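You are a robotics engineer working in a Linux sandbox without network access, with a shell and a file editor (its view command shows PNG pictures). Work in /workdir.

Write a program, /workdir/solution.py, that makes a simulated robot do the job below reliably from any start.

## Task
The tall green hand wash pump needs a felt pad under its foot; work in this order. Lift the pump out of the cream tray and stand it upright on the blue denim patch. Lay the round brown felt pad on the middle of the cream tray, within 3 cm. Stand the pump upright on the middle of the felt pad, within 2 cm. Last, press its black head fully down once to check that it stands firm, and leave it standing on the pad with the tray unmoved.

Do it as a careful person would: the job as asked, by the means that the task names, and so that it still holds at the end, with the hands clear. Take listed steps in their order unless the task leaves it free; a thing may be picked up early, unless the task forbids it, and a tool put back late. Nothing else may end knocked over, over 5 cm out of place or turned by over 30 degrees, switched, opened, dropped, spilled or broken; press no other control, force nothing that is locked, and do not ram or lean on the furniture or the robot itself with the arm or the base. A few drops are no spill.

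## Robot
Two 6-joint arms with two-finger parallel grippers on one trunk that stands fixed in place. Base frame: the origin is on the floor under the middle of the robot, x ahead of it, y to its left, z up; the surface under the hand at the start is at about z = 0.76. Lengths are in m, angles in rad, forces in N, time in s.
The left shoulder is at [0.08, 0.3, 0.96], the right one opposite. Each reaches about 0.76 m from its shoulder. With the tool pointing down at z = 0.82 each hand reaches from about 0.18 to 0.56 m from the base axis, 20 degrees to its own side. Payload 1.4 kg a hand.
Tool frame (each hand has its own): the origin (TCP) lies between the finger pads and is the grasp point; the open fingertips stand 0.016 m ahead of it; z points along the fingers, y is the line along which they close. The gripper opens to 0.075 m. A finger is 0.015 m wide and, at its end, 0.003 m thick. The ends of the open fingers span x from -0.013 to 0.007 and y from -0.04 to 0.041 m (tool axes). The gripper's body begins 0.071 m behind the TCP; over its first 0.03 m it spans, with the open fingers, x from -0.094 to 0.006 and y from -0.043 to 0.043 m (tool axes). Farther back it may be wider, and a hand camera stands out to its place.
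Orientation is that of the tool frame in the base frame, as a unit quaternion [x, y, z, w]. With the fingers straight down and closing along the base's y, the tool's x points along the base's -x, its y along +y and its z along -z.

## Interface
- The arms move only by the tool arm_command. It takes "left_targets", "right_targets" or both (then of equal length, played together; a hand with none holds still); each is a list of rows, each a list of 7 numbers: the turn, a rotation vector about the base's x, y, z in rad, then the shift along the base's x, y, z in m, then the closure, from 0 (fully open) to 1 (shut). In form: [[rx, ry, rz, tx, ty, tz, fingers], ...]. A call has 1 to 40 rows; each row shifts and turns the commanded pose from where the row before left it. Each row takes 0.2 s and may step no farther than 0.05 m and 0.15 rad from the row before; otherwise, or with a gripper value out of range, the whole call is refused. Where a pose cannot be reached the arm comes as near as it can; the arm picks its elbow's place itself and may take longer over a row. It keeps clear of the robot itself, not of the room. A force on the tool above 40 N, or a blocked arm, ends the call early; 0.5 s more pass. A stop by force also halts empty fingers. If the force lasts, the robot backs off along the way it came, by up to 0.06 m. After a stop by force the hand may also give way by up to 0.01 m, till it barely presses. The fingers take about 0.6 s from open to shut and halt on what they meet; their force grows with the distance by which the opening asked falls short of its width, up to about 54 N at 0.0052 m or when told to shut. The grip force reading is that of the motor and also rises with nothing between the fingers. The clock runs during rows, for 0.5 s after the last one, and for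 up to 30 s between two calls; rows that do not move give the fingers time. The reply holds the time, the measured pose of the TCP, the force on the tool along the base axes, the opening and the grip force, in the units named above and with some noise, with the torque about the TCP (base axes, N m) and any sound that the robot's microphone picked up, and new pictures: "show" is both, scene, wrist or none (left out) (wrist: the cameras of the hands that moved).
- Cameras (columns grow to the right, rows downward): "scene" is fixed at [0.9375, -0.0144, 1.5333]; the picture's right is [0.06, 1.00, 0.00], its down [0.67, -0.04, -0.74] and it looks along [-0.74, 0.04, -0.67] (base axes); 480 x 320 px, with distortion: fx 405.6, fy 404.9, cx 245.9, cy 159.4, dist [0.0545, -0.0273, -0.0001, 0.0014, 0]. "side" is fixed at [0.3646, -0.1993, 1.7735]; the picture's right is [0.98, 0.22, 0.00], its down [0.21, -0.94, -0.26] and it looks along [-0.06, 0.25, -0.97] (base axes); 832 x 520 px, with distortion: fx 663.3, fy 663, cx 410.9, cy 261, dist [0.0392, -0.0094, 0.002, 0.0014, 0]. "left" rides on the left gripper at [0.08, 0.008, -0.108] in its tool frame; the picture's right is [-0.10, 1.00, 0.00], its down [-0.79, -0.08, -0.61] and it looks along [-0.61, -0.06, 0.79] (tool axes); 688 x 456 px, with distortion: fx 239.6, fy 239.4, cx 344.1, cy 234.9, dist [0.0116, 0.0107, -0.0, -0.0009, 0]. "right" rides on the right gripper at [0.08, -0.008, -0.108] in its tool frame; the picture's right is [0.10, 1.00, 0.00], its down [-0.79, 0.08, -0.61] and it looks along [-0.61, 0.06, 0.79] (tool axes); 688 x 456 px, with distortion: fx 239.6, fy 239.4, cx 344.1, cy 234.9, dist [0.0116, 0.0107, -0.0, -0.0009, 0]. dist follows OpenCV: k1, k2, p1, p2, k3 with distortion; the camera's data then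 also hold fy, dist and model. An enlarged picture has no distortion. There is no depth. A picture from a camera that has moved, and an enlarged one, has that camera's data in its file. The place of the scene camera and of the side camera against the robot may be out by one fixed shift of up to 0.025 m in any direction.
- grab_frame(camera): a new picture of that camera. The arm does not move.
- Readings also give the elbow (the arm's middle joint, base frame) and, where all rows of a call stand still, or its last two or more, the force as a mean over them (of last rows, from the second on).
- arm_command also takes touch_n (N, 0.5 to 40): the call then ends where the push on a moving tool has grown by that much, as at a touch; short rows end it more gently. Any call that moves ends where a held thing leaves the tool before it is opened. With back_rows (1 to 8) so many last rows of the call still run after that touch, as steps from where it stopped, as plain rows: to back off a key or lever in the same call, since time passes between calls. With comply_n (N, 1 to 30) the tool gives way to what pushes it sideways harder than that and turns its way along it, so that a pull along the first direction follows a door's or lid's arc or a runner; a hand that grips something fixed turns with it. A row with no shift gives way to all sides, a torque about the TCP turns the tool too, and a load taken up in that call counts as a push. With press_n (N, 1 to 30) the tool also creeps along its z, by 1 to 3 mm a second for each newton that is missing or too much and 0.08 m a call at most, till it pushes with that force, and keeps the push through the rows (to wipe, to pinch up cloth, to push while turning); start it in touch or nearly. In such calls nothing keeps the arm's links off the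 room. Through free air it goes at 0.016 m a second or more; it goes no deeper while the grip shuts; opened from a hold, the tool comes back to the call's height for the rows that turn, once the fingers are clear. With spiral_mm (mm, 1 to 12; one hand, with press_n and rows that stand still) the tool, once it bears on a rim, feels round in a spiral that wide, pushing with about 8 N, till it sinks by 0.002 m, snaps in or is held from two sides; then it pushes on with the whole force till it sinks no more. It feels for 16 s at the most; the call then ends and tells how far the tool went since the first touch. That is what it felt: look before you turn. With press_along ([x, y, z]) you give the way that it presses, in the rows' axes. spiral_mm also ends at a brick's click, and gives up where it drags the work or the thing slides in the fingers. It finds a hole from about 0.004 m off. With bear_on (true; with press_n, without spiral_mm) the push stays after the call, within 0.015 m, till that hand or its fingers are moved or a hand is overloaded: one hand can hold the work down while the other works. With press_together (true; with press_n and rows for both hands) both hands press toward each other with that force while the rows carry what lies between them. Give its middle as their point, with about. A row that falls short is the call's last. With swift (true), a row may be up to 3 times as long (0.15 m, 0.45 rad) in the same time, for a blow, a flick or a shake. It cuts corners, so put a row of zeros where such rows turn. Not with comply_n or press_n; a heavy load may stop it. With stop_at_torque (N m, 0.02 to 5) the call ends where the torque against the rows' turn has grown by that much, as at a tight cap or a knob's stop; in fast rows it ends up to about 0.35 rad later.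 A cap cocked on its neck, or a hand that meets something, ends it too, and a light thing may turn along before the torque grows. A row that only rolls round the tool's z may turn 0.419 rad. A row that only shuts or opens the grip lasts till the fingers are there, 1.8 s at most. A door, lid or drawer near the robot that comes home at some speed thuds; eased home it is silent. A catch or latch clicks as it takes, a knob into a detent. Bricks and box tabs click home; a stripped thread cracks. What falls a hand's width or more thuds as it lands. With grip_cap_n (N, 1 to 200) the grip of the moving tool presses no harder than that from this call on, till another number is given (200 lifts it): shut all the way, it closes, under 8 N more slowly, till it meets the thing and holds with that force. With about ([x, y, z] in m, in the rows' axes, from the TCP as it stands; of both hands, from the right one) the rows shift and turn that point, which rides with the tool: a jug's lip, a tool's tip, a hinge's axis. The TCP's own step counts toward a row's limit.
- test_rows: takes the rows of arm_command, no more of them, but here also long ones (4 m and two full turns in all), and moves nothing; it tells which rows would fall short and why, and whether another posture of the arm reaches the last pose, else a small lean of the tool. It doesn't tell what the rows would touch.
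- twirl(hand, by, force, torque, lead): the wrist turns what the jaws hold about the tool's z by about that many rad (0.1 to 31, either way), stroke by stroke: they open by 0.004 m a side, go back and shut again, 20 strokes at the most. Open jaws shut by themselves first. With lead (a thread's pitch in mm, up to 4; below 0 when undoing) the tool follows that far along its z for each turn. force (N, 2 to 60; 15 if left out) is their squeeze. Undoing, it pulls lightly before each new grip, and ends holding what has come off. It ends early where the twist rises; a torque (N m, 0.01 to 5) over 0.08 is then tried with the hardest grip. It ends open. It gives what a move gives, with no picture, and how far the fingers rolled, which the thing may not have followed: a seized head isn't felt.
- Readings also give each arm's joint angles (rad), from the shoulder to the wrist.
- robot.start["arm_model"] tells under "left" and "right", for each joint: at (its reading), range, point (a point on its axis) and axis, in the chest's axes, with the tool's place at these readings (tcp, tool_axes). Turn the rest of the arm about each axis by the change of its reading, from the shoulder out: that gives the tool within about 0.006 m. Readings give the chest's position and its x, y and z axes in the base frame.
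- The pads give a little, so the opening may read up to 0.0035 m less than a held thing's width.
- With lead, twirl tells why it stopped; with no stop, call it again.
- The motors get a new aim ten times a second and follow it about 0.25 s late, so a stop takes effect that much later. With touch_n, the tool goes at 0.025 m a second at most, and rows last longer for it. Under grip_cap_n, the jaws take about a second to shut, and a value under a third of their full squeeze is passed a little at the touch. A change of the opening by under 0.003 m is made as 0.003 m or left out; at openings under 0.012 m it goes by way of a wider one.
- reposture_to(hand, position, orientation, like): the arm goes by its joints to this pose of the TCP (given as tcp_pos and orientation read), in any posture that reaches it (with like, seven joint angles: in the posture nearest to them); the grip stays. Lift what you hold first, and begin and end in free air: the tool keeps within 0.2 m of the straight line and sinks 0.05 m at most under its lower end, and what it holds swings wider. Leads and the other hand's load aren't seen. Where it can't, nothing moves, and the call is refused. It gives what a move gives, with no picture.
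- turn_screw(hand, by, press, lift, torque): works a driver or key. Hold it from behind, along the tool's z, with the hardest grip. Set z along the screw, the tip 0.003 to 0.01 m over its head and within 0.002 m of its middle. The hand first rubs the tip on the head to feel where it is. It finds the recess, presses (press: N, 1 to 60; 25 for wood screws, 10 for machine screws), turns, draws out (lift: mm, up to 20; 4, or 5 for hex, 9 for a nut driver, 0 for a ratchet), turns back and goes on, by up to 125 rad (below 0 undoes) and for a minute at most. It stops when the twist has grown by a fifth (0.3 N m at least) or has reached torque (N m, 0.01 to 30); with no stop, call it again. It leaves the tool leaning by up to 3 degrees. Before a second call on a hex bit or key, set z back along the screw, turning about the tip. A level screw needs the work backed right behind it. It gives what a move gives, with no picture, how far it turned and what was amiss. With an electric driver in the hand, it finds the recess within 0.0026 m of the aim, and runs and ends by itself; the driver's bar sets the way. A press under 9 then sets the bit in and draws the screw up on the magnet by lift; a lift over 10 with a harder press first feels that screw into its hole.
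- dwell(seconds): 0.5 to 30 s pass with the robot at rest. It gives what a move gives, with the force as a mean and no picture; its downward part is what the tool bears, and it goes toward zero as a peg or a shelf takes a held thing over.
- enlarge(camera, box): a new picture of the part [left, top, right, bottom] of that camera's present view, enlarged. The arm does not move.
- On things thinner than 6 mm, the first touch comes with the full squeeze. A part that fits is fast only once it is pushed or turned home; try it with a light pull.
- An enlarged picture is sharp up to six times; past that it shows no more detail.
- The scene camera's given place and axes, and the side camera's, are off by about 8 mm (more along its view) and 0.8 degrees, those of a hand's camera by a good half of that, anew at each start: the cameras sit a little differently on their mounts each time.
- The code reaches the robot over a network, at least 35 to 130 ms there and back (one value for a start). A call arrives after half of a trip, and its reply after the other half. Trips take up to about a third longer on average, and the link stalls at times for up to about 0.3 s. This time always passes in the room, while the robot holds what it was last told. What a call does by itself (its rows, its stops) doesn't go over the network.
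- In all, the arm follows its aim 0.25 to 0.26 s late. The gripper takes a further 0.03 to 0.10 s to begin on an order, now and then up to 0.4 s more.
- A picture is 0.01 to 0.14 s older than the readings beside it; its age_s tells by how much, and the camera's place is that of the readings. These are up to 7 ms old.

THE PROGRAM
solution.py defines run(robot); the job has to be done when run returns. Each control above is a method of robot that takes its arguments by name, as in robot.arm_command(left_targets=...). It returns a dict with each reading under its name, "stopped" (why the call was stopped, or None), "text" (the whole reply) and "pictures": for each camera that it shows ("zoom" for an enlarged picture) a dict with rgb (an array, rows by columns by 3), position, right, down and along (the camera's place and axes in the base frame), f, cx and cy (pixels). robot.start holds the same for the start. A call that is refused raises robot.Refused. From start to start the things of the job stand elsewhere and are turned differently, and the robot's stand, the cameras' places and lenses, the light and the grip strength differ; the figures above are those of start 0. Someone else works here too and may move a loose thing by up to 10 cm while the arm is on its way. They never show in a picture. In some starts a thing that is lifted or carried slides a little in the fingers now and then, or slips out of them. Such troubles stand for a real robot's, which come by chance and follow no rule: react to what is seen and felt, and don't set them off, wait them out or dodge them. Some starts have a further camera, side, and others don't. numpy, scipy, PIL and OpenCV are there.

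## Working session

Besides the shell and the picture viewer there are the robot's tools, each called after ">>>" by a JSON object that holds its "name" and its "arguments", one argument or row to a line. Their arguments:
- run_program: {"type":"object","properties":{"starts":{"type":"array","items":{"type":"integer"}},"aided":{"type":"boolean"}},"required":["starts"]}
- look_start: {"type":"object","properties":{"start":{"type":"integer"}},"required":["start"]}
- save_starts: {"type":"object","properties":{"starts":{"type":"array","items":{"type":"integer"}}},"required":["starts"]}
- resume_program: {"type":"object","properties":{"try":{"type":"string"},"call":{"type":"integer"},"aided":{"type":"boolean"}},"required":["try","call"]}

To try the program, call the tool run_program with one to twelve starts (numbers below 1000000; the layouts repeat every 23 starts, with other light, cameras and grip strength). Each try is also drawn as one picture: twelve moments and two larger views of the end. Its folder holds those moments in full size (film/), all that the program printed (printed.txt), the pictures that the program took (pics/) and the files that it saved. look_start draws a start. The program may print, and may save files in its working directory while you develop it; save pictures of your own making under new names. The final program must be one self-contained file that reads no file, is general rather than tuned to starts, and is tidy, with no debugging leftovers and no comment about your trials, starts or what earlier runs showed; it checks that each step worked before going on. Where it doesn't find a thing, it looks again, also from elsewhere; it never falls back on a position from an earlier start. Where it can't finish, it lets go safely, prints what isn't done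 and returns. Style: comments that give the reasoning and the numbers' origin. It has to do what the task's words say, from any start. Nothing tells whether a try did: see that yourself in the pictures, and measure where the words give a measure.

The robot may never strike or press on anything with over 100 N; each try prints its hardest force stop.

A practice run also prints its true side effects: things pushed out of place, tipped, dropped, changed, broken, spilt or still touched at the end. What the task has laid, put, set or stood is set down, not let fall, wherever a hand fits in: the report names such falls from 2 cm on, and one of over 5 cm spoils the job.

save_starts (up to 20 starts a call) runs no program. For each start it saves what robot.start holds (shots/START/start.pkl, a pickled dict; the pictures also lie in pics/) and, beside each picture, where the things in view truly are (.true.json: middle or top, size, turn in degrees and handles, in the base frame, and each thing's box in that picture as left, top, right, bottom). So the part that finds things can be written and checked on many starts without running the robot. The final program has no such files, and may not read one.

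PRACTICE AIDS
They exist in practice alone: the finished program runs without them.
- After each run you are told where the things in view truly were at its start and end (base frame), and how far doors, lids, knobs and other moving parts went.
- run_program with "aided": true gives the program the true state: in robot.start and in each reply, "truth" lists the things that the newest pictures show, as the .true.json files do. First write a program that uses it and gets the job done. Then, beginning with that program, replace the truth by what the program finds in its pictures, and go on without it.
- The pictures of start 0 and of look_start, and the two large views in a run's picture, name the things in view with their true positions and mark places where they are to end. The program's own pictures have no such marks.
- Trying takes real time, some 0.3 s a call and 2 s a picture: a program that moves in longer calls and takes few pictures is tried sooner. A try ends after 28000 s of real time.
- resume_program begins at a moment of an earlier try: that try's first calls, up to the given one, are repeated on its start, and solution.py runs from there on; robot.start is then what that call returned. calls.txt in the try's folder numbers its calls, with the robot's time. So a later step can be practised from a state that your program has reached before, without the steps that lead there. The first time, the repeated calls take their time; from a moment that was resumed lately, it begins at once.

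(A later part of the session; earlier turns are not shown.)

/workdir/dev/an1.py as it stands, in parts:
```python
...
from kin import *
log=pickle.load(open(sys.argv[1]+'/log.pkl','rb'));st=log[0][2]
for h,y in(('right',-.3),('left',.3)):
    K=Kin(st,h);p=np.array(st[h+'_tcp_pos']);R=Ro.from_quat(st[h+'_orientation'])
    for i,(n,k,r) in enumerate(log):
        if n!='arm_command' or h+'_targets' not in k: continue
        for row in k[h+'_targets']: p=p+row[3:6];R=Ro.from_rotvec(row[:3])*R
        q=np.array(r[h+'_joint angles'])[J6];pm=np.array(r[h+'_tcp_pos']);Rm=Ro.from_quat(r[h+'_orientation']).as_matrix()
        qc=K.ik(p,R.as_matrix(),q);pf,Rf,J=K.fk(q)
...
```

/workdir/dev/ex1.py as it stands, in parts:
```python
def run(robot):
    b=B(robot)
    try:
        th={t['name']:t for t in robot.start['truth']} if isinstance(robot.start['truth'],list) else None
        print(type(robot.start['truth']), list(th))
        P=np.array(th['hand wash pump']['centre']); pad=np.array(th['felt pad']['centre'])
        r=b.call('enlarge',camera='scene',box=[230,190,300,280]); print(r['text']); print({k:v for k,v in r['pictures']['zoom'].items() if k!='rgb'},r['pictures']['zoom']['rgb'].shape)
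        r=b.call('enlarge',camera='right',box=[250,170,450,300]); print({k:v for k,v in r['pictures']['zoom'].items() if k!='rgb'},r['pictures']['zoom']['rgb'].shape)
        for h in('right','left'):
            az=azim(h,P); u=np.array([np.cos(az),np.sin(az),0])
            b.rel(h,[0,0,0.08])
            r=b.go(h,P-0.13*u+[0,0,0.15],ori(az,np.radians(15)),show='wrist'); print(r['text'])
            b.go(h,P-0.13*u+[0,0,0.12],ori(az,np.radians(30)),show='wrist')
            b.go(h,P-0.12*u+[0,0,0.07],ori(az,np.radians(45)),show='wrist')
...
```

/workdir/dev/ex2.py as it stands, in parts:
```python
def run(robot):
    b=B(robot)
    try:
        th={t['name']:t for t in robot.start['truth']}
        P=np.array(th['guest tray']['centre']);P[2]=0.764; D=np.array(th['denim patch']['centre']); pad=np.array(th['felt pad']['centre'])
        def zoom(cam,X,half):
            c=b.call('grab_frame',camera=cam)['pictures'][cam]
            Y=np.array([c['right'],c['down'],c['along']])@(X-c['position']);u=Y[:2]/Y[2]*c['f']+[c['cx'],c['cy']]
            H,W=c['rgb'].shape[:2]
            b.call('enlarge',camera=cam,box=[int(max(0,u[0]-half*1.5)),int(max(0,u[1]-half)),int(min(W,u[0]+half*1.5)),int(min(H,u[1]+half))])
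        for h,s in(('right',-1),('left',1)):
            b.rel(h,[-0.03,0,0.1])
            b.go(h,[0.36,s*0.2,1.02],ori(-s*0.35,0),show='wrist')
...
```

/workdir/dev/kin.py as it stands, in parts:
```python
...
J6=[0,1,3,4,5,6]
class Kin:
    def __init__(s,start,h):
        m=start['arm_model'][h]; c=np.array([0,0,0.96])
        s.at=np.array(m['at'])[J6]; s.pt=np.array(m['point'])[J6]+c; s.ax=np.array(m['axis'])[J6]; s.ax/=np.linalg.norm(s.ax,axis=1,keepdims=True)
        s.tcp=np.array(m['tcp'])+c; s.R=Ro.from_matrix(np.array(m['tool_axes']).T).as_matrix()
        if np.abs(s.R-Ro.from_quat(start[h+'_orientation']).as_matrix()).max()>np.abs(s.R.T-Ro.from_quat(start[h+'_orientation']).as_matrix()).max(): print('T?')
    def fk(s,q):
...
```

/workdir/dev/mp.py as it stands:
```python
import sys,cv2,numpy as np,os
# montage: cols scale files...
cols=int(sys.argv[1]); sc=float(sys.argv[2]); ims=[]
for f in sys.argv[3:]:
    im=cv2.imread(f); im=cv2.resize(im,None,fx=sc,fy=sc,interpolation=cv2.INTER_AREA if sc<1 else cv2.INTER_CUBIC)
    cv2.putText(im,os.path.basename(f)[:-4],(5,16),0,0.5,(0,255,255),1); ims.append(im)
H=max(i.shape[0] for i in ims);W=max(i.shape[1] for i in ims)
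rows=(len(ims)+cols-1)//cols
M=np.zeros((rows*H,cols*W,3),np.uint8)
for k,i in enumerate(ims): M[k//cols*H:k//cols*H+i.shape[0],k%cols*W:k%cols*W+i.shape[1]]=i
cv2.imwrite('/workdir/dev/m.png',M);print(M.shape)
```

```bash
cd /workdir/runs/004_start0/pics; ls *.png | tr '\n' ' '; python3 /workdir/dev/mp.py 3 0.9 $(ls *.png | grep -v ^000 | sed -n '1,5p;7p;9,12p;14p;16,20p' | head -12)
```

```text
000_left.png 000_right.png 000_scene.png 000_side.png 002_right.png 004_left.png 006_right.png 007_right.png 008_right.png 010_right.png 011_zoom.png 012_right.png 013_zoom.png 014_right.png 015_left.png 016_left.png 018_left.png 019_zoom.png 020_side.png 021_zoom.png 024_right.png 026_right.png 027_left.png 028_left.png (1864, 2247, 3)
```

View /workdir/dev/m.png

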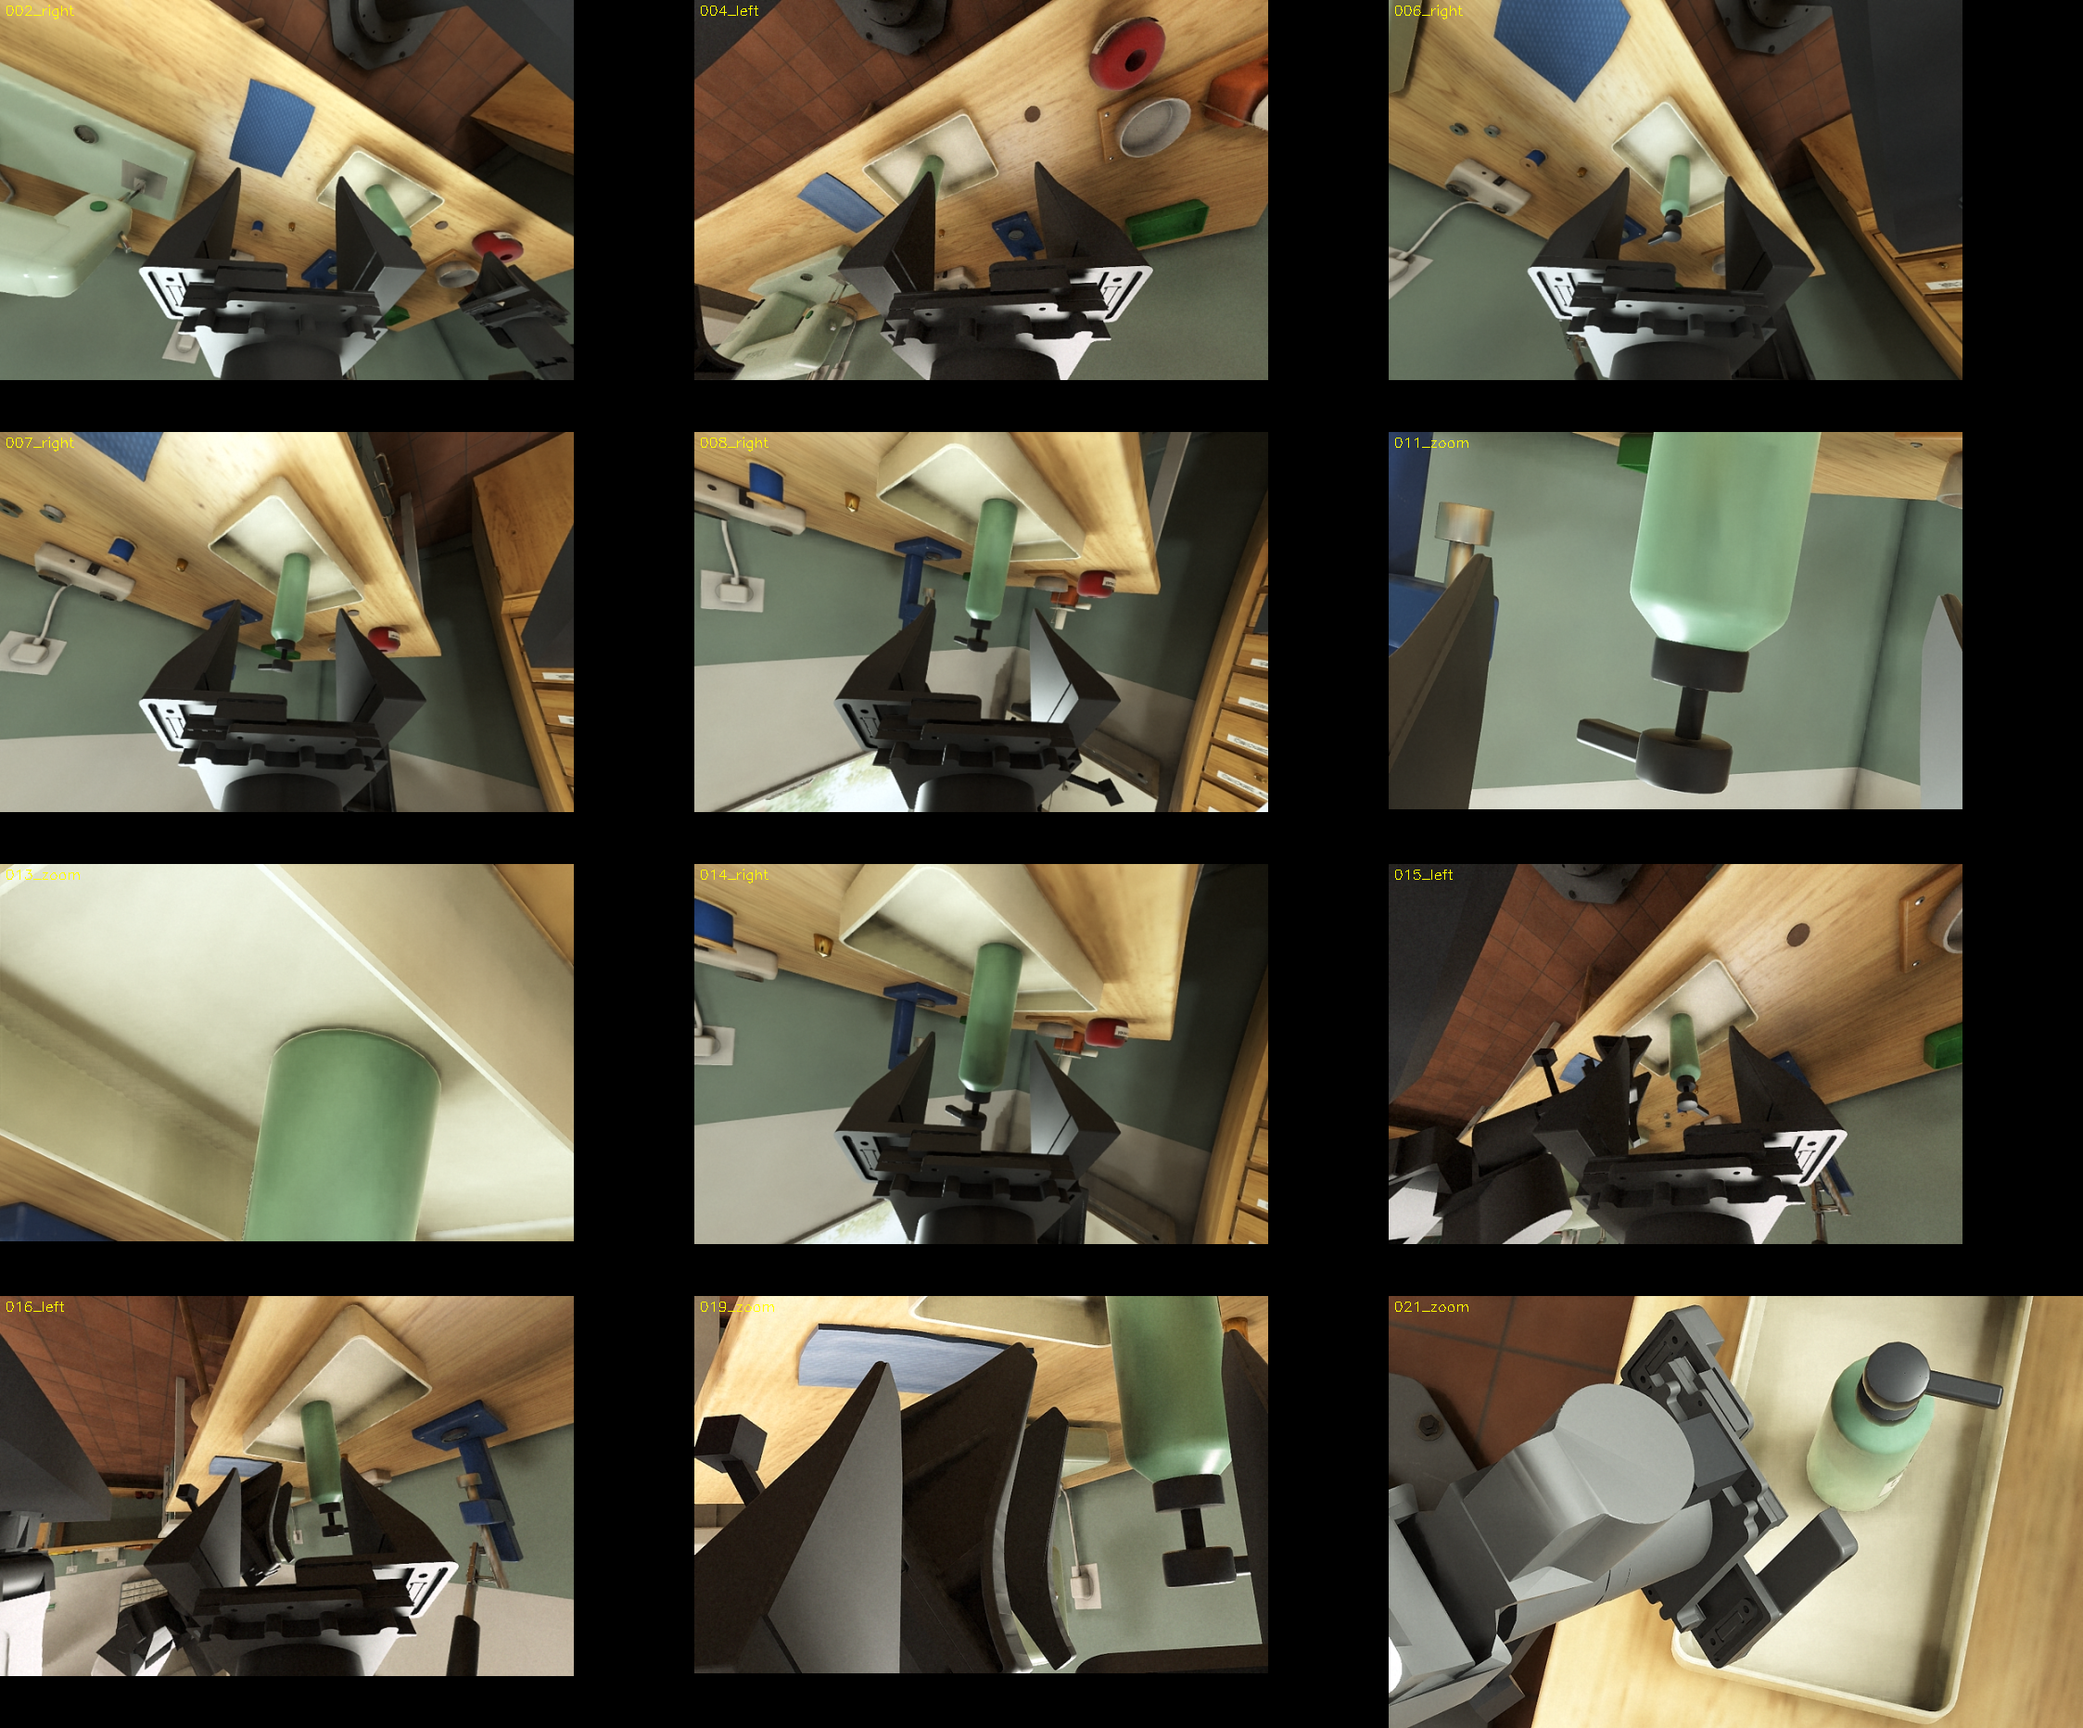

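```bash
cd /workdir; cat > dev/feat.py <<'E'
import cv2,numpy as np,sys
out=[]
for n in (1,8,13,17,22):
    row=[]
    for f in (2,4):
        import glob
        fs=sorted(x for x in glob.glob(f'runs/004_start{n}/pics/*.png') if '/000' not in x)
        im=cv2.imread(fs[{2:3,4:1}[f]])
        x=cv2.GaussianBlur(im.astype(np.float32),(0,0),1)+12
        B,G,R=np.log(x).transpose(2,0,1)
        g=np.clip((G-R)*300+100,0,255);y=np.clip((G-B)*200+80,0,255)
        row+=[im,cv2.applyColorMap(g.astype(np.uint8),cv2.COLORMAP_TURBO),cv2.applyColorMap(y.astype(np.uint8),cv2.COLORMAP_TURBO)]
    out.append(np.hstack([r[:300,120:560] for r in row]))
M=np.vstack(out);cv2.imwrite('dev/m.png',cv2.resize(M,None,fx=.72,fy=.72,interpolation=cv2.INTER_AREA))
E
python3 dev/feat.py
```

```text
(no output)
```

View /workdir/dev/m.png

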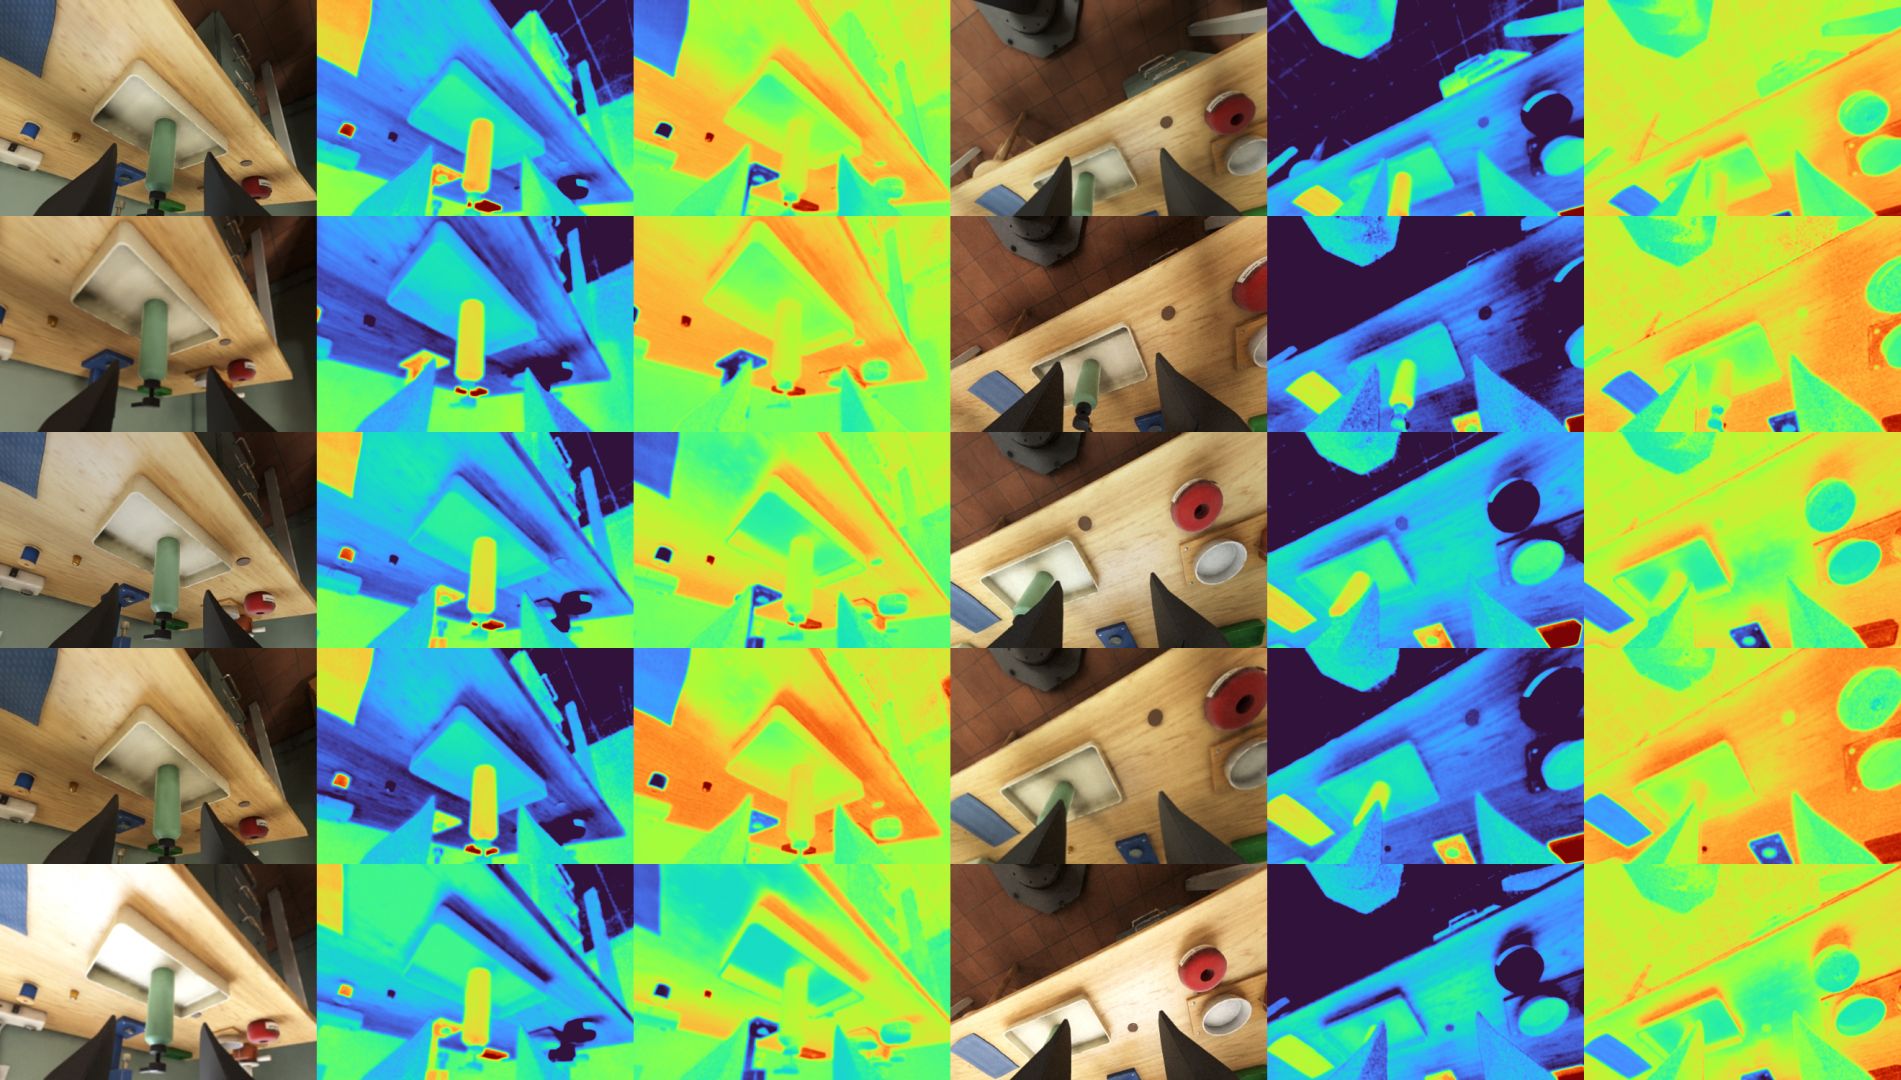

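```bash
cd /workdir; cat > dev/vis0.py <<'E'
import numpy as np, cv2
from scipy.spatial.transform import Rotation as Ro
from scipy import ndimage as ndi
UP=np.array([0,0,1.])
def unit(v): v=np.asarray(v,float); return v/np.linalg.norm(v,axis=-1,keepdims=True)
def rot(w): return cv2.Rodrigues(np.asarray(w,float))[0]
class View:
    def __init__(s,pic):
        s.rgb=np.asarray(pic['rgb']).astype(np.float32); s.h,s.w=s.rgb.shape[:2]
        s.pos=np.array(pic['position'],float)
        u,_,vt=np.linalg.svd(np.c_[pic['right'],pic['down'],pic['along']]); s.R=u@vt
        s.K=np.array([[pic['f'],0,pic['cx']],[0,pic.get('fy',pic['f']),pic['cy']],[0,0,1.]]); s.dist=np.array(pic.get('dist',np.zeros(5)),float)
        lg=np.log(cv2.GaussianBlur(s.rgb,(0,0),0.7)+12)
        s.log=lg; s.green=lg[...,1]-lg[...,0]; s.yellow=lg[...,1]-lg[...,2]; s.light=lg.mean(2)
    def project(s,X):
        Y=(np.asarray(X)-s.pos)@s.R; z=np.maximum(Y[...,2],1e-3)
        x,y=Y[...,0]/z,Y[...,1]/z; r2=np.minimum(x*x+y*y,4); k1,k2,p1,p2,k3=s.dist
        g=1+r2*(k1+r2*(k2+r2*k3))
        return np.stack([(x*g+2*p1*x*y+p2*(r2+2*x*x))*s.K[0,0]+s.K[0,2],(y*g+2*p2*x*y+p1*(r2+2*y*y))*s.K[1,1]+s.K[1,2]],-1)
    def ray(s,u):
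        x=cv2.undistortPoints(np.asarray(u,float).reshape(-1,1,2),s.K,s.dist).reshape(-1,2)
        return unit(np.c_[x,np.ones(len(x))]@s.R.T).reshape(np.shape(u)[:-1]+(3,))
    def on_plane(s,u,z):
        d=s.ray(u); return s.pos+d*((z-s.pos[2])/np.minimum(d[...,2:],-1e-6))
    def inside(s,u,m=2): return (u[...,0]>m)&(u[...,1]>m)&(u[...,0]<s.w-1-m)&(u[...,1]<s.h-1-m)
    def sample(s,im,u):
        u=np.asarray(u,np.float32); f=u.reshape(-1,2); n=len(f); pad=(-n)%1024
        f=np.vstack([f,np.zeros((pad,2),np.float32)]).reshape(-1,1024,2)
        o=cv2.remap(im,f,None,cv2.INTER_LINEAR,borderMode=cv2.BORDER_REPLICATE)
        return o.reshape((-1,)+im.shape[2:])[:n].reshape(u.shape[:-1]+im.shape[2:])
PUMP=dict(r=0.0235,sh=0.126,neck=0.139,rn=0.013,ch=0.0)
def pump_outline(foot,axis,eye,g=PUMP):
    """points and inner points"""
    e=eye-foot; he=e@axis; d=e-he*axis; D=np.linalg.norm(d); a=d/D; b=np.cross(axis,a)
    r=g['r']; ph=np.arccos(min(r/D,1))
    def P(h,r,p): h,r,p=np.broadcast_arrays(h,r,p); return foot+h[:,None]*axis+r[:,None]*(np.cos(p)[:,None]*a+np.sin(p)[:,None]*b)
    X=[];T=[];kind=[]
    hs=np.linspace(0.006,g['sh']-0.005,24)
    sl=(g['rn']-r)/(g['neck']-g['sh']); t=np.linspace(.25,.8,4)
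    pc=np.arccos(np.clip((r+sl*(he-g['sh']))/D,-1,1))
    for sg in(1,-1):
        X.append(P(hs,r,sg*ph));T.append(P(hs+sg*1e-3,r,sg*ph))
        X.append(P(g['sh']+t*(g['neck']-g['sh']),r+t*(g['rn']-r),sg*pc));t2=t+sg*.05;T.append(P(g['sh']+t2*(g['neck']-g['sh']),r+t2*(g['rn']-r),sg*pc))
        kind+=[0]*24+[1]*4
    p=np.linspace(-1.1,1.1,12);X.append(P(g['ch'],r,p));T.append(P(g['ch'],r,p+.02));kind+=[2]*12
    p=np.linspace(-.9,.9,6);X.append(P(g['neck'],g['rn'],p));T.append(P(g['neck'],g['rn'],p-.02));kind+=[3]*6
    return np.vstack(X),np.vstack(T),np.array(kind)
TRAY=dict(L=0.24,W=0.14,H=0.035,wall=0.003,rc=0.014)
def tray_outline(c,R,eye,g=TRAY):
    X=[];T=[];K=[]
    e=(eye-c)@R
    for k in range(4):
        n=np.array([np.cos(k*np.pi/2),np.sin(k*np.pi/2),0]);t=np.cross(UP,n)
        a,b=(g['L']/2,g['W']/2) if k%2==0 else (g['W']/2,g['L']/2)
        near=e@n>a
        s=np.linspace(-b+g['rc'],b-g['rc'],14 if k%2==0 else 26)[:,None]
        p=n*(a-(0 if near else g['wall']))+s*t+UP*g['H']
        X.append(p);T.append(p+t*1e-3*(1 if near else -1));K+=[k]*len(s)
    return c+np.vstack(X)@R.T,c+np.vstack(T)@R.T,np.array(K)
def normals(v,X,T):
    u=v.project(X);t=unit(v.project(T)-u+1e-12);return u,np.stack([-t[...,1],t[...,0]],-1),t
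def profiles(v,u,n,t,L):
    s=np.arange(-L-3,L+3.01,0.5)
    pts=u[:,None,None]+s[None,:,None,None]*n[:,None,None]+np.array([-1.5,0,1.5])[None,None,:,None]*t[:,None,None]
    return s,v.sample(v.log,pts).mean(2)
def pick(s,score,L):
    sc=score*np.exp(-0.5*(s/(L*0.8))**2)*(abs(s)<=L)
    pk=np.zeros_like(sc,bool);pk[:,1:-1]=(score[:,1:-1]>=score[:,:-2])&(score[:,1:-1]>score[:,2:])
    k=np.clip((sc*pk).argmax(1),1,len(s)-2);i=np.arange(len(k))
    a,b,c=score[i,k-1],score[i,k],score[i,k+1]
    return s[k]+0.25*(a-c)/np.minimum(a-2*b+c,-1e-9),b*pk[i,k]*(abs(s[k])<=L)
def step(P,k): return np.roll(P,-k,1)-np.roll(P,k,1)
def pump_edges(v,u,n,t,kind,L):
    s,P=profiles(v,u,n,t,L)   # n points outward
    g=P[...,1]-P[...,0]
    E=np.exp(P); grad=np.linalg.norm(step(E,1),axis=2)/np.maximum(np.linalg.norm(E,axis=2),1)
    grad=np.linalg.norm(step(E,1),axis=2)
    dg=-step(g,5)
    w=np.clip((dg-0.03)/0.12,0,1)*(np.roll(g,6,1)>0.04)
    o,st=pick(s,grad*w,L)
    return o,np.clip(st/6,0,1)*(st>1.5)
def tray_edges(v,u,n,t,kind,L):
    s,P=profiles(v,u,n,t,L)
    g=P[...,1]-P[...,0]; l=P.mean(2)
    sc=np.maximum(step(l,1),0)*(np.roll(l,4,1)>np.log(60))*(np.roll(g,4,1)<0.1)*(np.roll(g,-4,1)<0.1)
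    o,st=pick(s,sc,L)
    return o,np.clip(st/0.05,0,1)*(st>0.012)
E
cat > dev/cal1.py <<'E'
import pickle,sys,glob
from vis0 import *
from kin import *
from scipy.optimize import least_squares
def campose(pic,P,T,dbg=None,usetray=True):
    v=View(pic);p0,R0=v.pos.copy(),v.R.copy()
    def setx(x): v.pos=p0+x[:3];v.R=rot(x[3:])@R0
    Rt=rot([0,0,np.pi/2])
    x=np.zeros(6)
    # blob init
    m=((v.green>0.13)&(v.yellow>0.08)&(v.green<0.5)).astype(np.uint8);m=cv2.morphologyEx(m,cv2.MORPH_OPEN,np.ones((5,5),np.uint8))
    n,lab,st,ce=cv2.connectedComponentsWithStats(m);c=v.project(P+UP*.065)
    k=1+np.argmin(np.linalg.norm(ce[1:]-c,axis=1)+1000*(st[1:,4]<200))
    x[3:]=np.cross(v.ray(ce[k]),v.ray(c))
    sig=np.r_[[.02]*3,[.08]*3]
    for it,L in enumerate([12,10,8,6,6,14,12,9,6,4,3,2,2,2]):
        setx(x);obs=[]
        for name,f,ed in [('p',lambda:pump_outline(P,UP,v.pos),pump_edges),('t',lambda:tray_outline(T,Rt,v.pos),tray_edges)][:2 if it>=5 and usetray else 1]:
            X,Tg,kind=f();u,n,t=normals(v,X,Tg);l=L if name=='t' or it<5 else 3
            o,w=ed(v,u,n,t,kind,l);w=w*v.inside(u,4);obs.append((f,u+o[:,None]*n,n,w,kind))
        def res(x):
            setx(x);return np.concatenate([((v.project(f()[0])-u)*n).sum(1)*np.sqrt(w) for f,u,n,w,k in obs]+[x/sig*.4])
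        x=least_squares(res,x,loss='cauchy',f_scale=max(.4,L/5),x_scale=sig,max_nfev=6).x
    r=res(x)[:-6];w=np.concatenate([o[3] for o in obs]);good=(abs(r)<.8)&(w>0)
    if dbg is not None:
        im=cv2.resize(pic['rgb'][...,::-1].copy(),None,fx=2,fy=2)
        for f,u,n,w,k in obs:
            for a,b,ww in zip(v.project(f()[0]),u,w):
                cv2.circle(im,tuple(np.clip((a+.25)*2,-99,9999).round().astype(int)),1,(255,0,0),-1)
                if ww>0: cv2.circle(im,tuple(((b+.25)*2).round().astype(int)),2,(0,0,255),1)
        cv2.imwrite(dbg,im[:640,380:1000])
    return x,v,good[:74].sum(),good[74:].sum(),np.sqrt((r[good]**2).mean()),obs
if __name__=='__main__':
  out=[]
  for d in sys.argv[1:]:
    log=pickle.load(open(d+'/log.pkl','rb'));st=log[0][2];th={t['name']:t for t in st['truth']}
    P=np.r_[th['hand wash pump']['centre'][:2],.764];T=np.r_[th['guest tray']['centre'][:2],.76]
    print(d)
    for i,(n,k,r) in enumerate(log):
        if n!='arm_command' or i>20:continue
        for h,pic in r.get('pictures',{}).items():
            x,v,a,b,rms,obs=campose(pic,P,T,f'dbg_{i:02d}.png')
            Rt=Ro.from_quat(r[h+'_orientation']).as_matrix();tcp=np.array(r[h+'_tcp_pos'])
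            dt=v.pos+rot(x[3:])@(tcp-pic['position'])-tcp
            q=np.array(r[h+'_joint angles'])[J6];Ra=rot([0,0,q[0]*(1 if h=='right' else -1)])
            print(i,h[0],a,b,'%.2f'%rms,'tcp err(arm frame)',(dt@Ra*1000).round(1),'rot',np.degrees(x[3:]@Ra).round(1),'rot tool',np.degrees(x[3:]@Rt).round(1),'q',q)
E
cd dev; time python3 cal1.py ../runs/004_start{1,8,13,17,22,0}; python3 mp.py 3 0.9 dbg_0[567].png dbg_1[234].png
```

```text
../runs/004_start1
2 r 7 8 0.33 tcp err(arm frame) [ -24.9  -25.6 -176. ] rot [  5.5  23.9 -11.9] rot tool [-5.3 23.8 12. ] q [ 0.31  0.33  1.26  1.51  1.57 -0.01]
4 l 39 41 0.35 tcp err(arm frame) [-2.5 -1.1  4.9] rot [ 3.7  4.  -0. ] rot tool [-3.6  4.   0.1] q [ 0.33  0.34  1.25  1.52  1.57 -0.02]
5 r 59 61 0.29 tcp err(arm frame) [-0.2 -9.5  2.9] rot [-2.8  3.9  2.7] rot tool [ 2.3  3.9 -3.1] q [0.56 0.64 0.85 1.48 1.57 0.01]
6 r 43 63 0.32 tcp err(arm frame) [ -3.8 -12.2  -7.4] rot [-3.3  3.9  1.9] rot tool [ 1.9  3.9 -3.4] q [0.64 0.33 1.66 0.62 1.57 0.01]
7 r 35 63 0.29 tcp err(arm frame) [  0.9 -12.  -14.8] rot [-3.6  3.7  0.7] rot tool [ 1.1  3.7 -3.5] q [ 0.64  0.23  2.22 -0.37  1.58  0.  ]
12 r 31 59 0.32 tcp err(arm frame) [ -1.3 -10.1 -13. ] rot [-3.5  4.5  0.5] rot tool [ 1.3  4.5 -3.3] q [ 0.64  0.49  2.   -0.39  1.57 -0.  ]
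13 l 31 50 0.37 tcp err(arm frame) [-5.5  3.4 -1. ] rot [ 3.1  3.7 -0.1] rot tool [-3.   3.8  0.6] q [ 0.48  0.52  1.12  1.34  1.57 -0.01]
14 l 58 38 0.38 tcp err(arm frame) [ -5.4   3.5 -13.6] rot [2.7 2.1 0.5] rot tool [-1.7  2.9  0.8] q [ 0.43  0.14  2.1   0.24  1.35 -0.27]
../runs/004_start8
2 r 26 37 0.35 tcp err(arm frame) [ -8.9 -64.8 -37.5] rot [11.5 -7.1  2.7] rot tool [-11.3  -7.4  -2.4] q [ 0.3   0.34  1.26  1.53  1.57 -0.03]
4 l 29 57 0.31 tcp err(arm frame) [7.1 7.6 2. ] rot [0.9 4.5 0.9] rot tool [-0.9  4.5 -0.9] q [ 0.32  0.33  1.26  1.5   1.57 -0.02]
5 r 42 67 0.27 tcp err(arm frame) [2.7 5.4 5.4] rot [ 2.1 -1.9 -0.9] rot tool [-2.  -1.9  1.3] q [0.7  0.68 0.77 1.53 1.57 0.01]
6 r 50 66 0.38 tcp err(arm frame) [-0.8  4.7  7. ] rot [ 1.6 -2.4  0.3] rot tool [-1.5 -2.4  0.7] q [0.76 0.3  1.71 0.53 1.57 0.  ]
7 r 39 47 0.33 tcp err(arm frame) [-5.6  3.1 10.6] rot [ 0.7 -2.7  1.3] rot tool [-1.5 -2.7  0. ] q [ 0.76  0.21  2.25 -0.38  1.58 -0.  ]
12 r 32 41 0.33 tcp err(arm frame) [-7.4  4.8 11.7] rot [ 1.  -2.   1.1] rot tool [-1.5 -2.   0.3] q [ 0.76  0.46  2.02 -0.39  1.57 -0.  ]
13 l 27 46 0.33 tcp err(arm frame) [ 3.8 12.6 -0.5] rot [0.5 5.  0.9] rot tool [-0.6  5.  -0.8] q [ 0.44  0.26  1.51  1.25  1.57 -0.01]
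14 l 40 44 0.37 tcp err(arm frame) [ 5.7  5.8 -9.3] rot [0.6 4.3 0.5] rot tool [ 0.5  4.2 -1. ] q [ 0.36 -0.14  2.37  0.25  1.33 -0.29]
../runs/004_start13
2 r 49 53 0.25 tcp err(arm frame) [-4.8 -6.3  5.9] rot [-1.2  3.5 -1.1] rot tool [1.2 3.5 1.1] q [ 0.3   0.34  1.25  1.51  1.56 -0.02]
4 l 34 14 0.33 tcp err(arm frame) [  72.9  263.8 -144.4] rot [-36.9  -9.7 -25.6] rot tool [ 37.5 -10.6  24.4] q [ 0.32  0.33  1.26  1.52  1.57 -0.03]
5 r 50 57 0.32 tcp err(arm frame) [ -8.2 -10.3   3.1] rot [-1.   4.4 -1.4] rot tool [1.1 4.4 1.2] q [ 0.68  0.29  1.4   1.31  1.58 -0.  ]
6 r 50 55 0.33 tcp err(arm frame) [ -9.8  -9.5 -10.2] rot [-0.7  3.6 -1. ] rot tool [1.1 3.6 0.4] q [ 0.68 -0.1   2.13  0.5   1.58  0.  ]
7 r 50 54 0.30 tcp err(arm frame) [ -3.9 -11.3 -19.5] rot [ 0.1  3.3 -0.6] rot tool [0.5 3.3 0.4] q [ 0.68 -0.17  2.65 -0.4   1.58 -0.  ]
12 r 40 58 0.36 tcp err(arm frame) [ -6.9 -10.6 -16.6] rot [ 0.1  4.  -1.3] rot tool [1.  4.  0.7] q [ 0.67  0.15  2.49 -0.54  1.57 -0.  ]
13 l 30 49 0.33 tcp err(arm frame) [0.6 5.7 5. ] rot [0.6 1.6 3.2] rot tool [-1.   1.6 -3.1] q [0.68 0.3  1.44 1.25 1.57 0.  ]
14 l 39 45 0.34 tcp err(arm frame) [-1.6  4.4  1. ] rot [-0.3  1.4  2.4] rot tool [-1.   1.2 -2.3] q [ 0.6  -0.09  2.33  0.23  1.33 -0.29]
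../runs/004_start17
2 r 50 61 0.28 tcp err(arm frame) [-7.3 -9.5 10.2] rot [ 0.1  6.  -4.3] rot tool [0.1 6.  4.3] q [ 0.31  0.33  1.26  1.47  1.57 -0.02]
4 l 14 55 0.31 tcp err(arm frame) [  1.8  35.5 -11.3] rot [-7.8 -0.9 -2.4] rot tool [ 7.8 -1.   2.2] q [ 0.3   0.33  1.26  1.52  1.56 -0.02]
5 r 54 56 0.30 tcp err(arm frame) [-16.7 -13.7   7.6] rot [ 0.1  6.8 -4.1] rot tool [0.4 6.8 4. ] q [0.76 0.41 1.21 1.41 1.57 0.01]
6 r 61 64 0.37 tcp err(arm frame) [-20.2 -14.  -12.4] rot [ 1.7  6.3 -2.7] rot tool [0.1 6.4 3.1] q [0.76 0.06 2.   0.49 1.58 0.  ]
7 r 50 64 0.33 tcp err(arm frame) [-14.4 -15.8 -26.1] rot [ 2.8  6.1 -1.1] rot tool [-0.4  6.1  3. ] q [ 0.75 -0.04  2.53 -0.41  1.57 -0.01]
12 r 46 65 0.34 tcp err(arm frame) [-15.  -18.6 -26.1] rot [ 2.7  5.9 -1.4] rot tool [-0.1  5.9  3.1] q [ 0.74  0.26  2.36 -0.52  1.57 -0.  ]
13 l 20 58 0.26 tcp err(arm frame) [ 5.2 -0.8 -2.2] rot [ 1.   0.7 -0.4] rot tool [-0.9  0.7  0.6] q [ 0.59  0.17  1.62  1.2   1.58 -0.  ]
14 l 38 57 0.32 tcp err(arm frame) [ 3.6 -3.3 -1.3] rot [ 1.7 -0.5 -0.5] rot tool [-1.   0.2  1.5] q [ 0.49 -0.22  2.43  0.26  1.33 -0.29]
../runs/004_start22
2 r 6 17 0.29 tcp err(arm frame) [-69.7  53.2  24.1] rot [49.3 22.6 30.3] rot tool [-50.5  21.6 -28.9] q [ 0.32  0.34  1.25  1.53  1.57 -0.02]
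4 l 0 0 nan tcp err(arm frame) [0. 0. 0.] rot [-0.  0. -0.] rot tool [0. 0. 0.] q [ 0.3   0.33  1.26  1.53  1.57 -0.02]
5 r 23 21 0.31 tcp err(arm frame) [-54.6  40.5 -26.4] rot [ -2.7 -12.3 -12.5] rot tool [  4.8 -12.2  11.9] q [ 0.61  0.47  1.12  1.4   1.57 -0.01]
6 r 43 41 0.41 tcp err(arm frame) [-15.1   0.5  -6.9] rot [ 0.5  2.6 -1.3] rot tool [0.3 2.6 1.4] q [ 0.62  0.08  1.97  0.49  1.58 -0.  ]
7 r 39 46 0.33 tcp err(arm frame) [-11.1   1.9 -13.4] rot [ 0.8  2.4 -1.2] rot tool [0.7 2.4 1.3] q [ 0.61 -0.02  2.51 -0.41  1.57  0.  ]
12 r 39 46 0.34 tcp err(arm frame) [-12.5  -1.1 -12.3] rot [ 1.1  3.4 -0.5] rot tool [-0.2  3.4  1.2] q [ 0.61  0.28  2.32 -0.5   1.57  0.  ]
13 l 31 27 0.39 tcp err(arm frame) [-1.3 -6.3 -2.1] rot [0.2 1.3 3.9] rot tool [-0.8  1.3 -3.8] q [ 0.61  0.45  1.24  1.29  1.57 -0.01]
14 l 40 17 0.41 tcp err(arm frame) [-19.2  30.7 -37.4] rot [ -5.8 -11.   -7.8] rot tool [  6.2 -12.3   5. ] q [ 0.56  0.07  2.19  0.22  1.35 -0.28]
../runs/004_start0
2 r 23 34 0.28 tcp err(arm frame) [-24.2 -63.2 -20. ] rot [ 5.8 -3.2  5.8] rot tool [-5.9 -3.3 -5.7] q [ 0.33  0.33  1.26  1.52  1.56 -0.02]
4 l 17 24 0.37 tcp err(arm frame) [ 0. -0.  0.] rot [-0. -0. -0.] rot tool [ 0. -0.  0.] q [ 0.32  0.33  1.26  1.52  1.57 -0.02]
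5 r 52 59 0.23 tcp err(arm frame) [-6.9 -8.1  9.2] rot [-3.5  3.4  2.8] rot tool [ 3.   3.4 -3.4] q [ 0.75  0.43  1.17  1.38  1.57 -0.01]
6 r 53 59 0.28 tcp err(arm frame) [-13.1  -9.1  -3.3] rot [-4.4  2.6  2. ] rot tool [ 2.5  2.6 -4.2] q [ 0.75  0.04  2.01  0.48  1.58 -0.  ]
7 r 53 61 0.29 tcp err(arm frame) [-11.4  -9.9 -11.6] rot [-4.3  2.4  0.8] rot tool [ 1.4  2.4 -4.2] q [ 0.76 -0.04  2.54 -0.42  1.58  0.  ]
12 r 38 66 0.34 tcp err(arm frame) [-14.   -9.4  -9.6] rot [-4.2  2.9  0.6] rot tool [ 1.6  2.9 -3.9] q [ 0.75  0.26  2.35 -0.52  1.57 -0.  ]
13 l 33 58 0.37 tcp err(arm frame) [ 0.5 -1.7  8. ] rot [ 0.9  0.8 -1.2] rot tool [-0.7  0.8  1.3] q [ 0.58  0.18  1.6   1.21  1.57 -0.01]
14 l 38 62 0.31 tcp err(arm frame) [-4.3 -0.7  3.4] rot [ 1.7 -0.6 -1.3] rot tool [-0.5  0.   2.2] q [ 0.5  -0.21  2.43  0.26  1.33 -0.3 ]
(1152, 1674, 3)/workdir/dev/cal1.py:32: RuntimeWarning: Mean of empty slice.
  return x,v,good[:74].sum(),good[74:].sum(),np.sqrt((r[good]**2).mean()),obs
numpy/_core/_methods.py:144: RuntimeWarning: invalid value encountered in scalar divide
  ret = ret.dtype.type(ret / rcount)

real	0m16.286s
user	0m16.068s
sys	0m0.292s
```

View /workdir/dev/m.png

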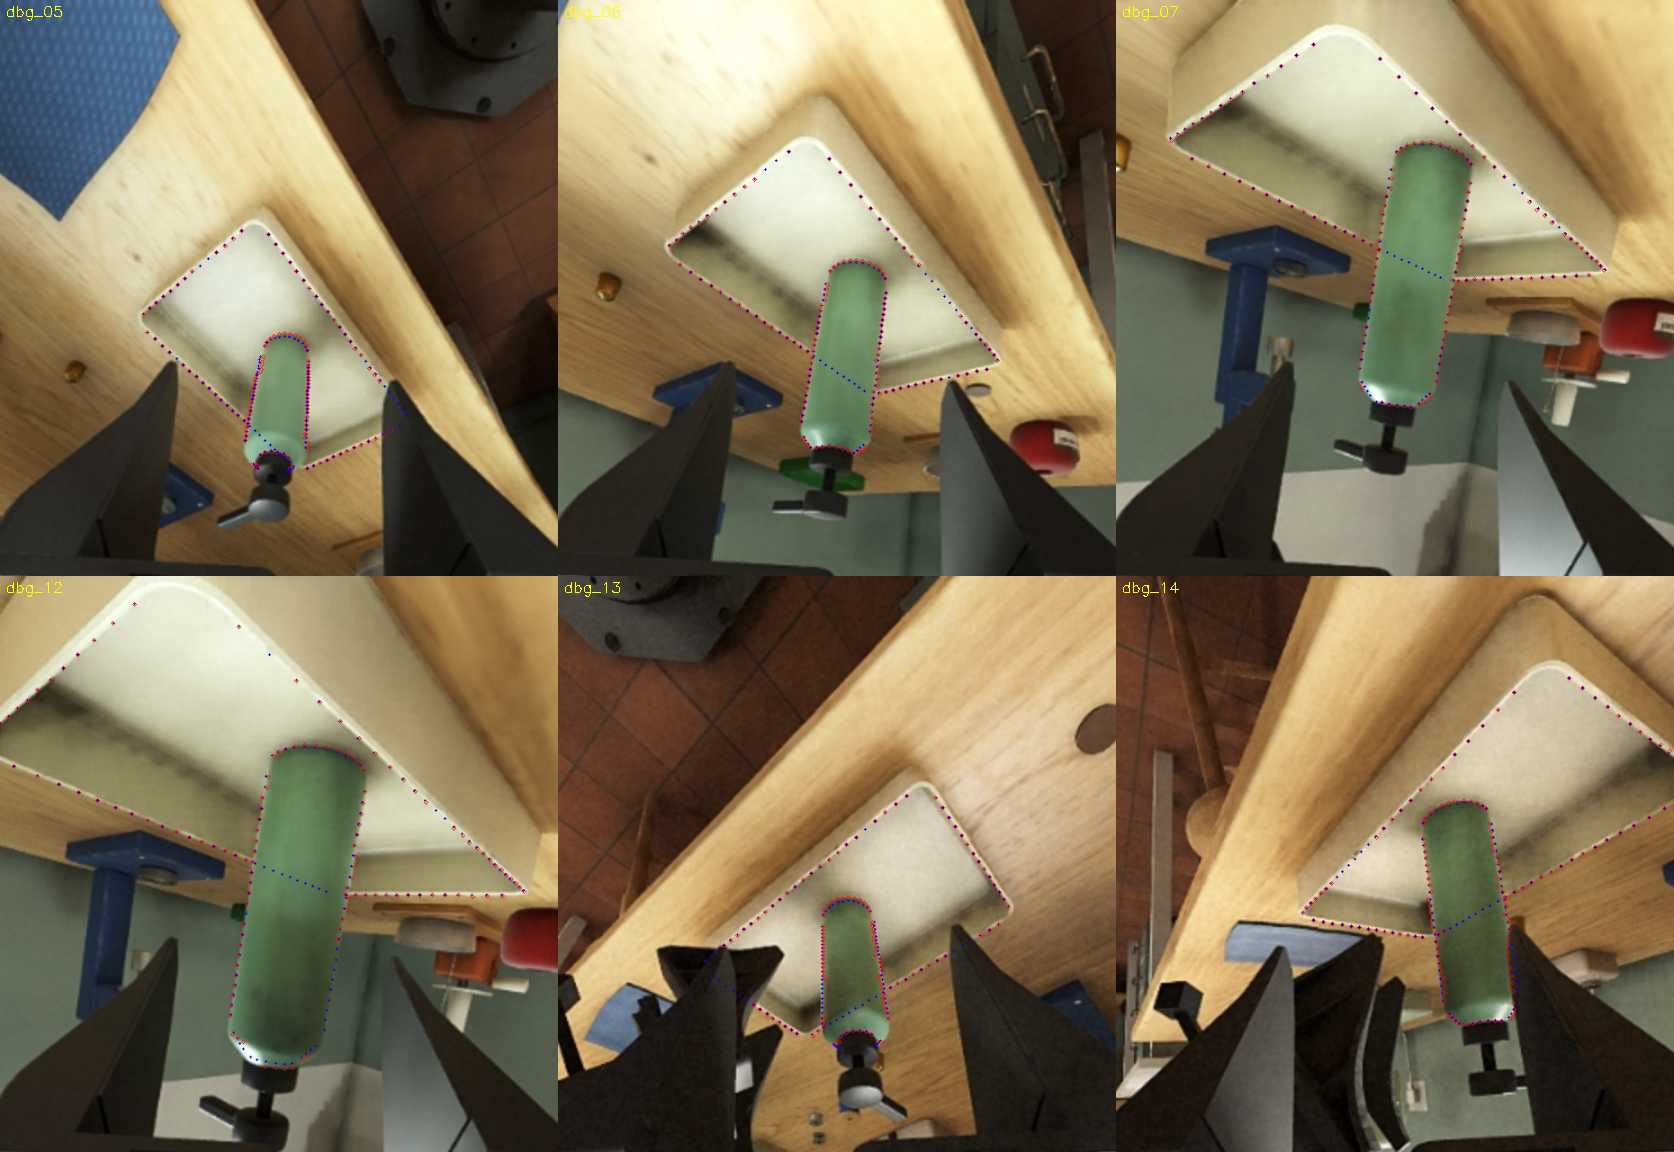

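```bash
cd /workdir; cat > dev/tips.py <<'E'
import pickle,cv2,numpy as np
rows=[]
for cam in('left','right'):
  for ns in (range(0,8),range(8,16)):
    r=[]
    for n in ns:
        im=pickle.load(open(f'shots/{n}/start.pkl','rb'))['pictures'][cam]['rgb'][...,::-1]
        r.append(np.vstack([im[180:260,245:305],im[180:260,385:445]]) if 0 else np.hstack([im[180:260,250:305],im[180:260,390:445]]))
    rows.append(np.hstack(r))
M=cv2.resize(np.vstack(rows),None,fx=2,fy=2,interpolation=cv2.INTER_CUBIC);cv2.imwrite('dev/m.png',M)
E
python3 dev/tips.py
```

```text
(no output)
```

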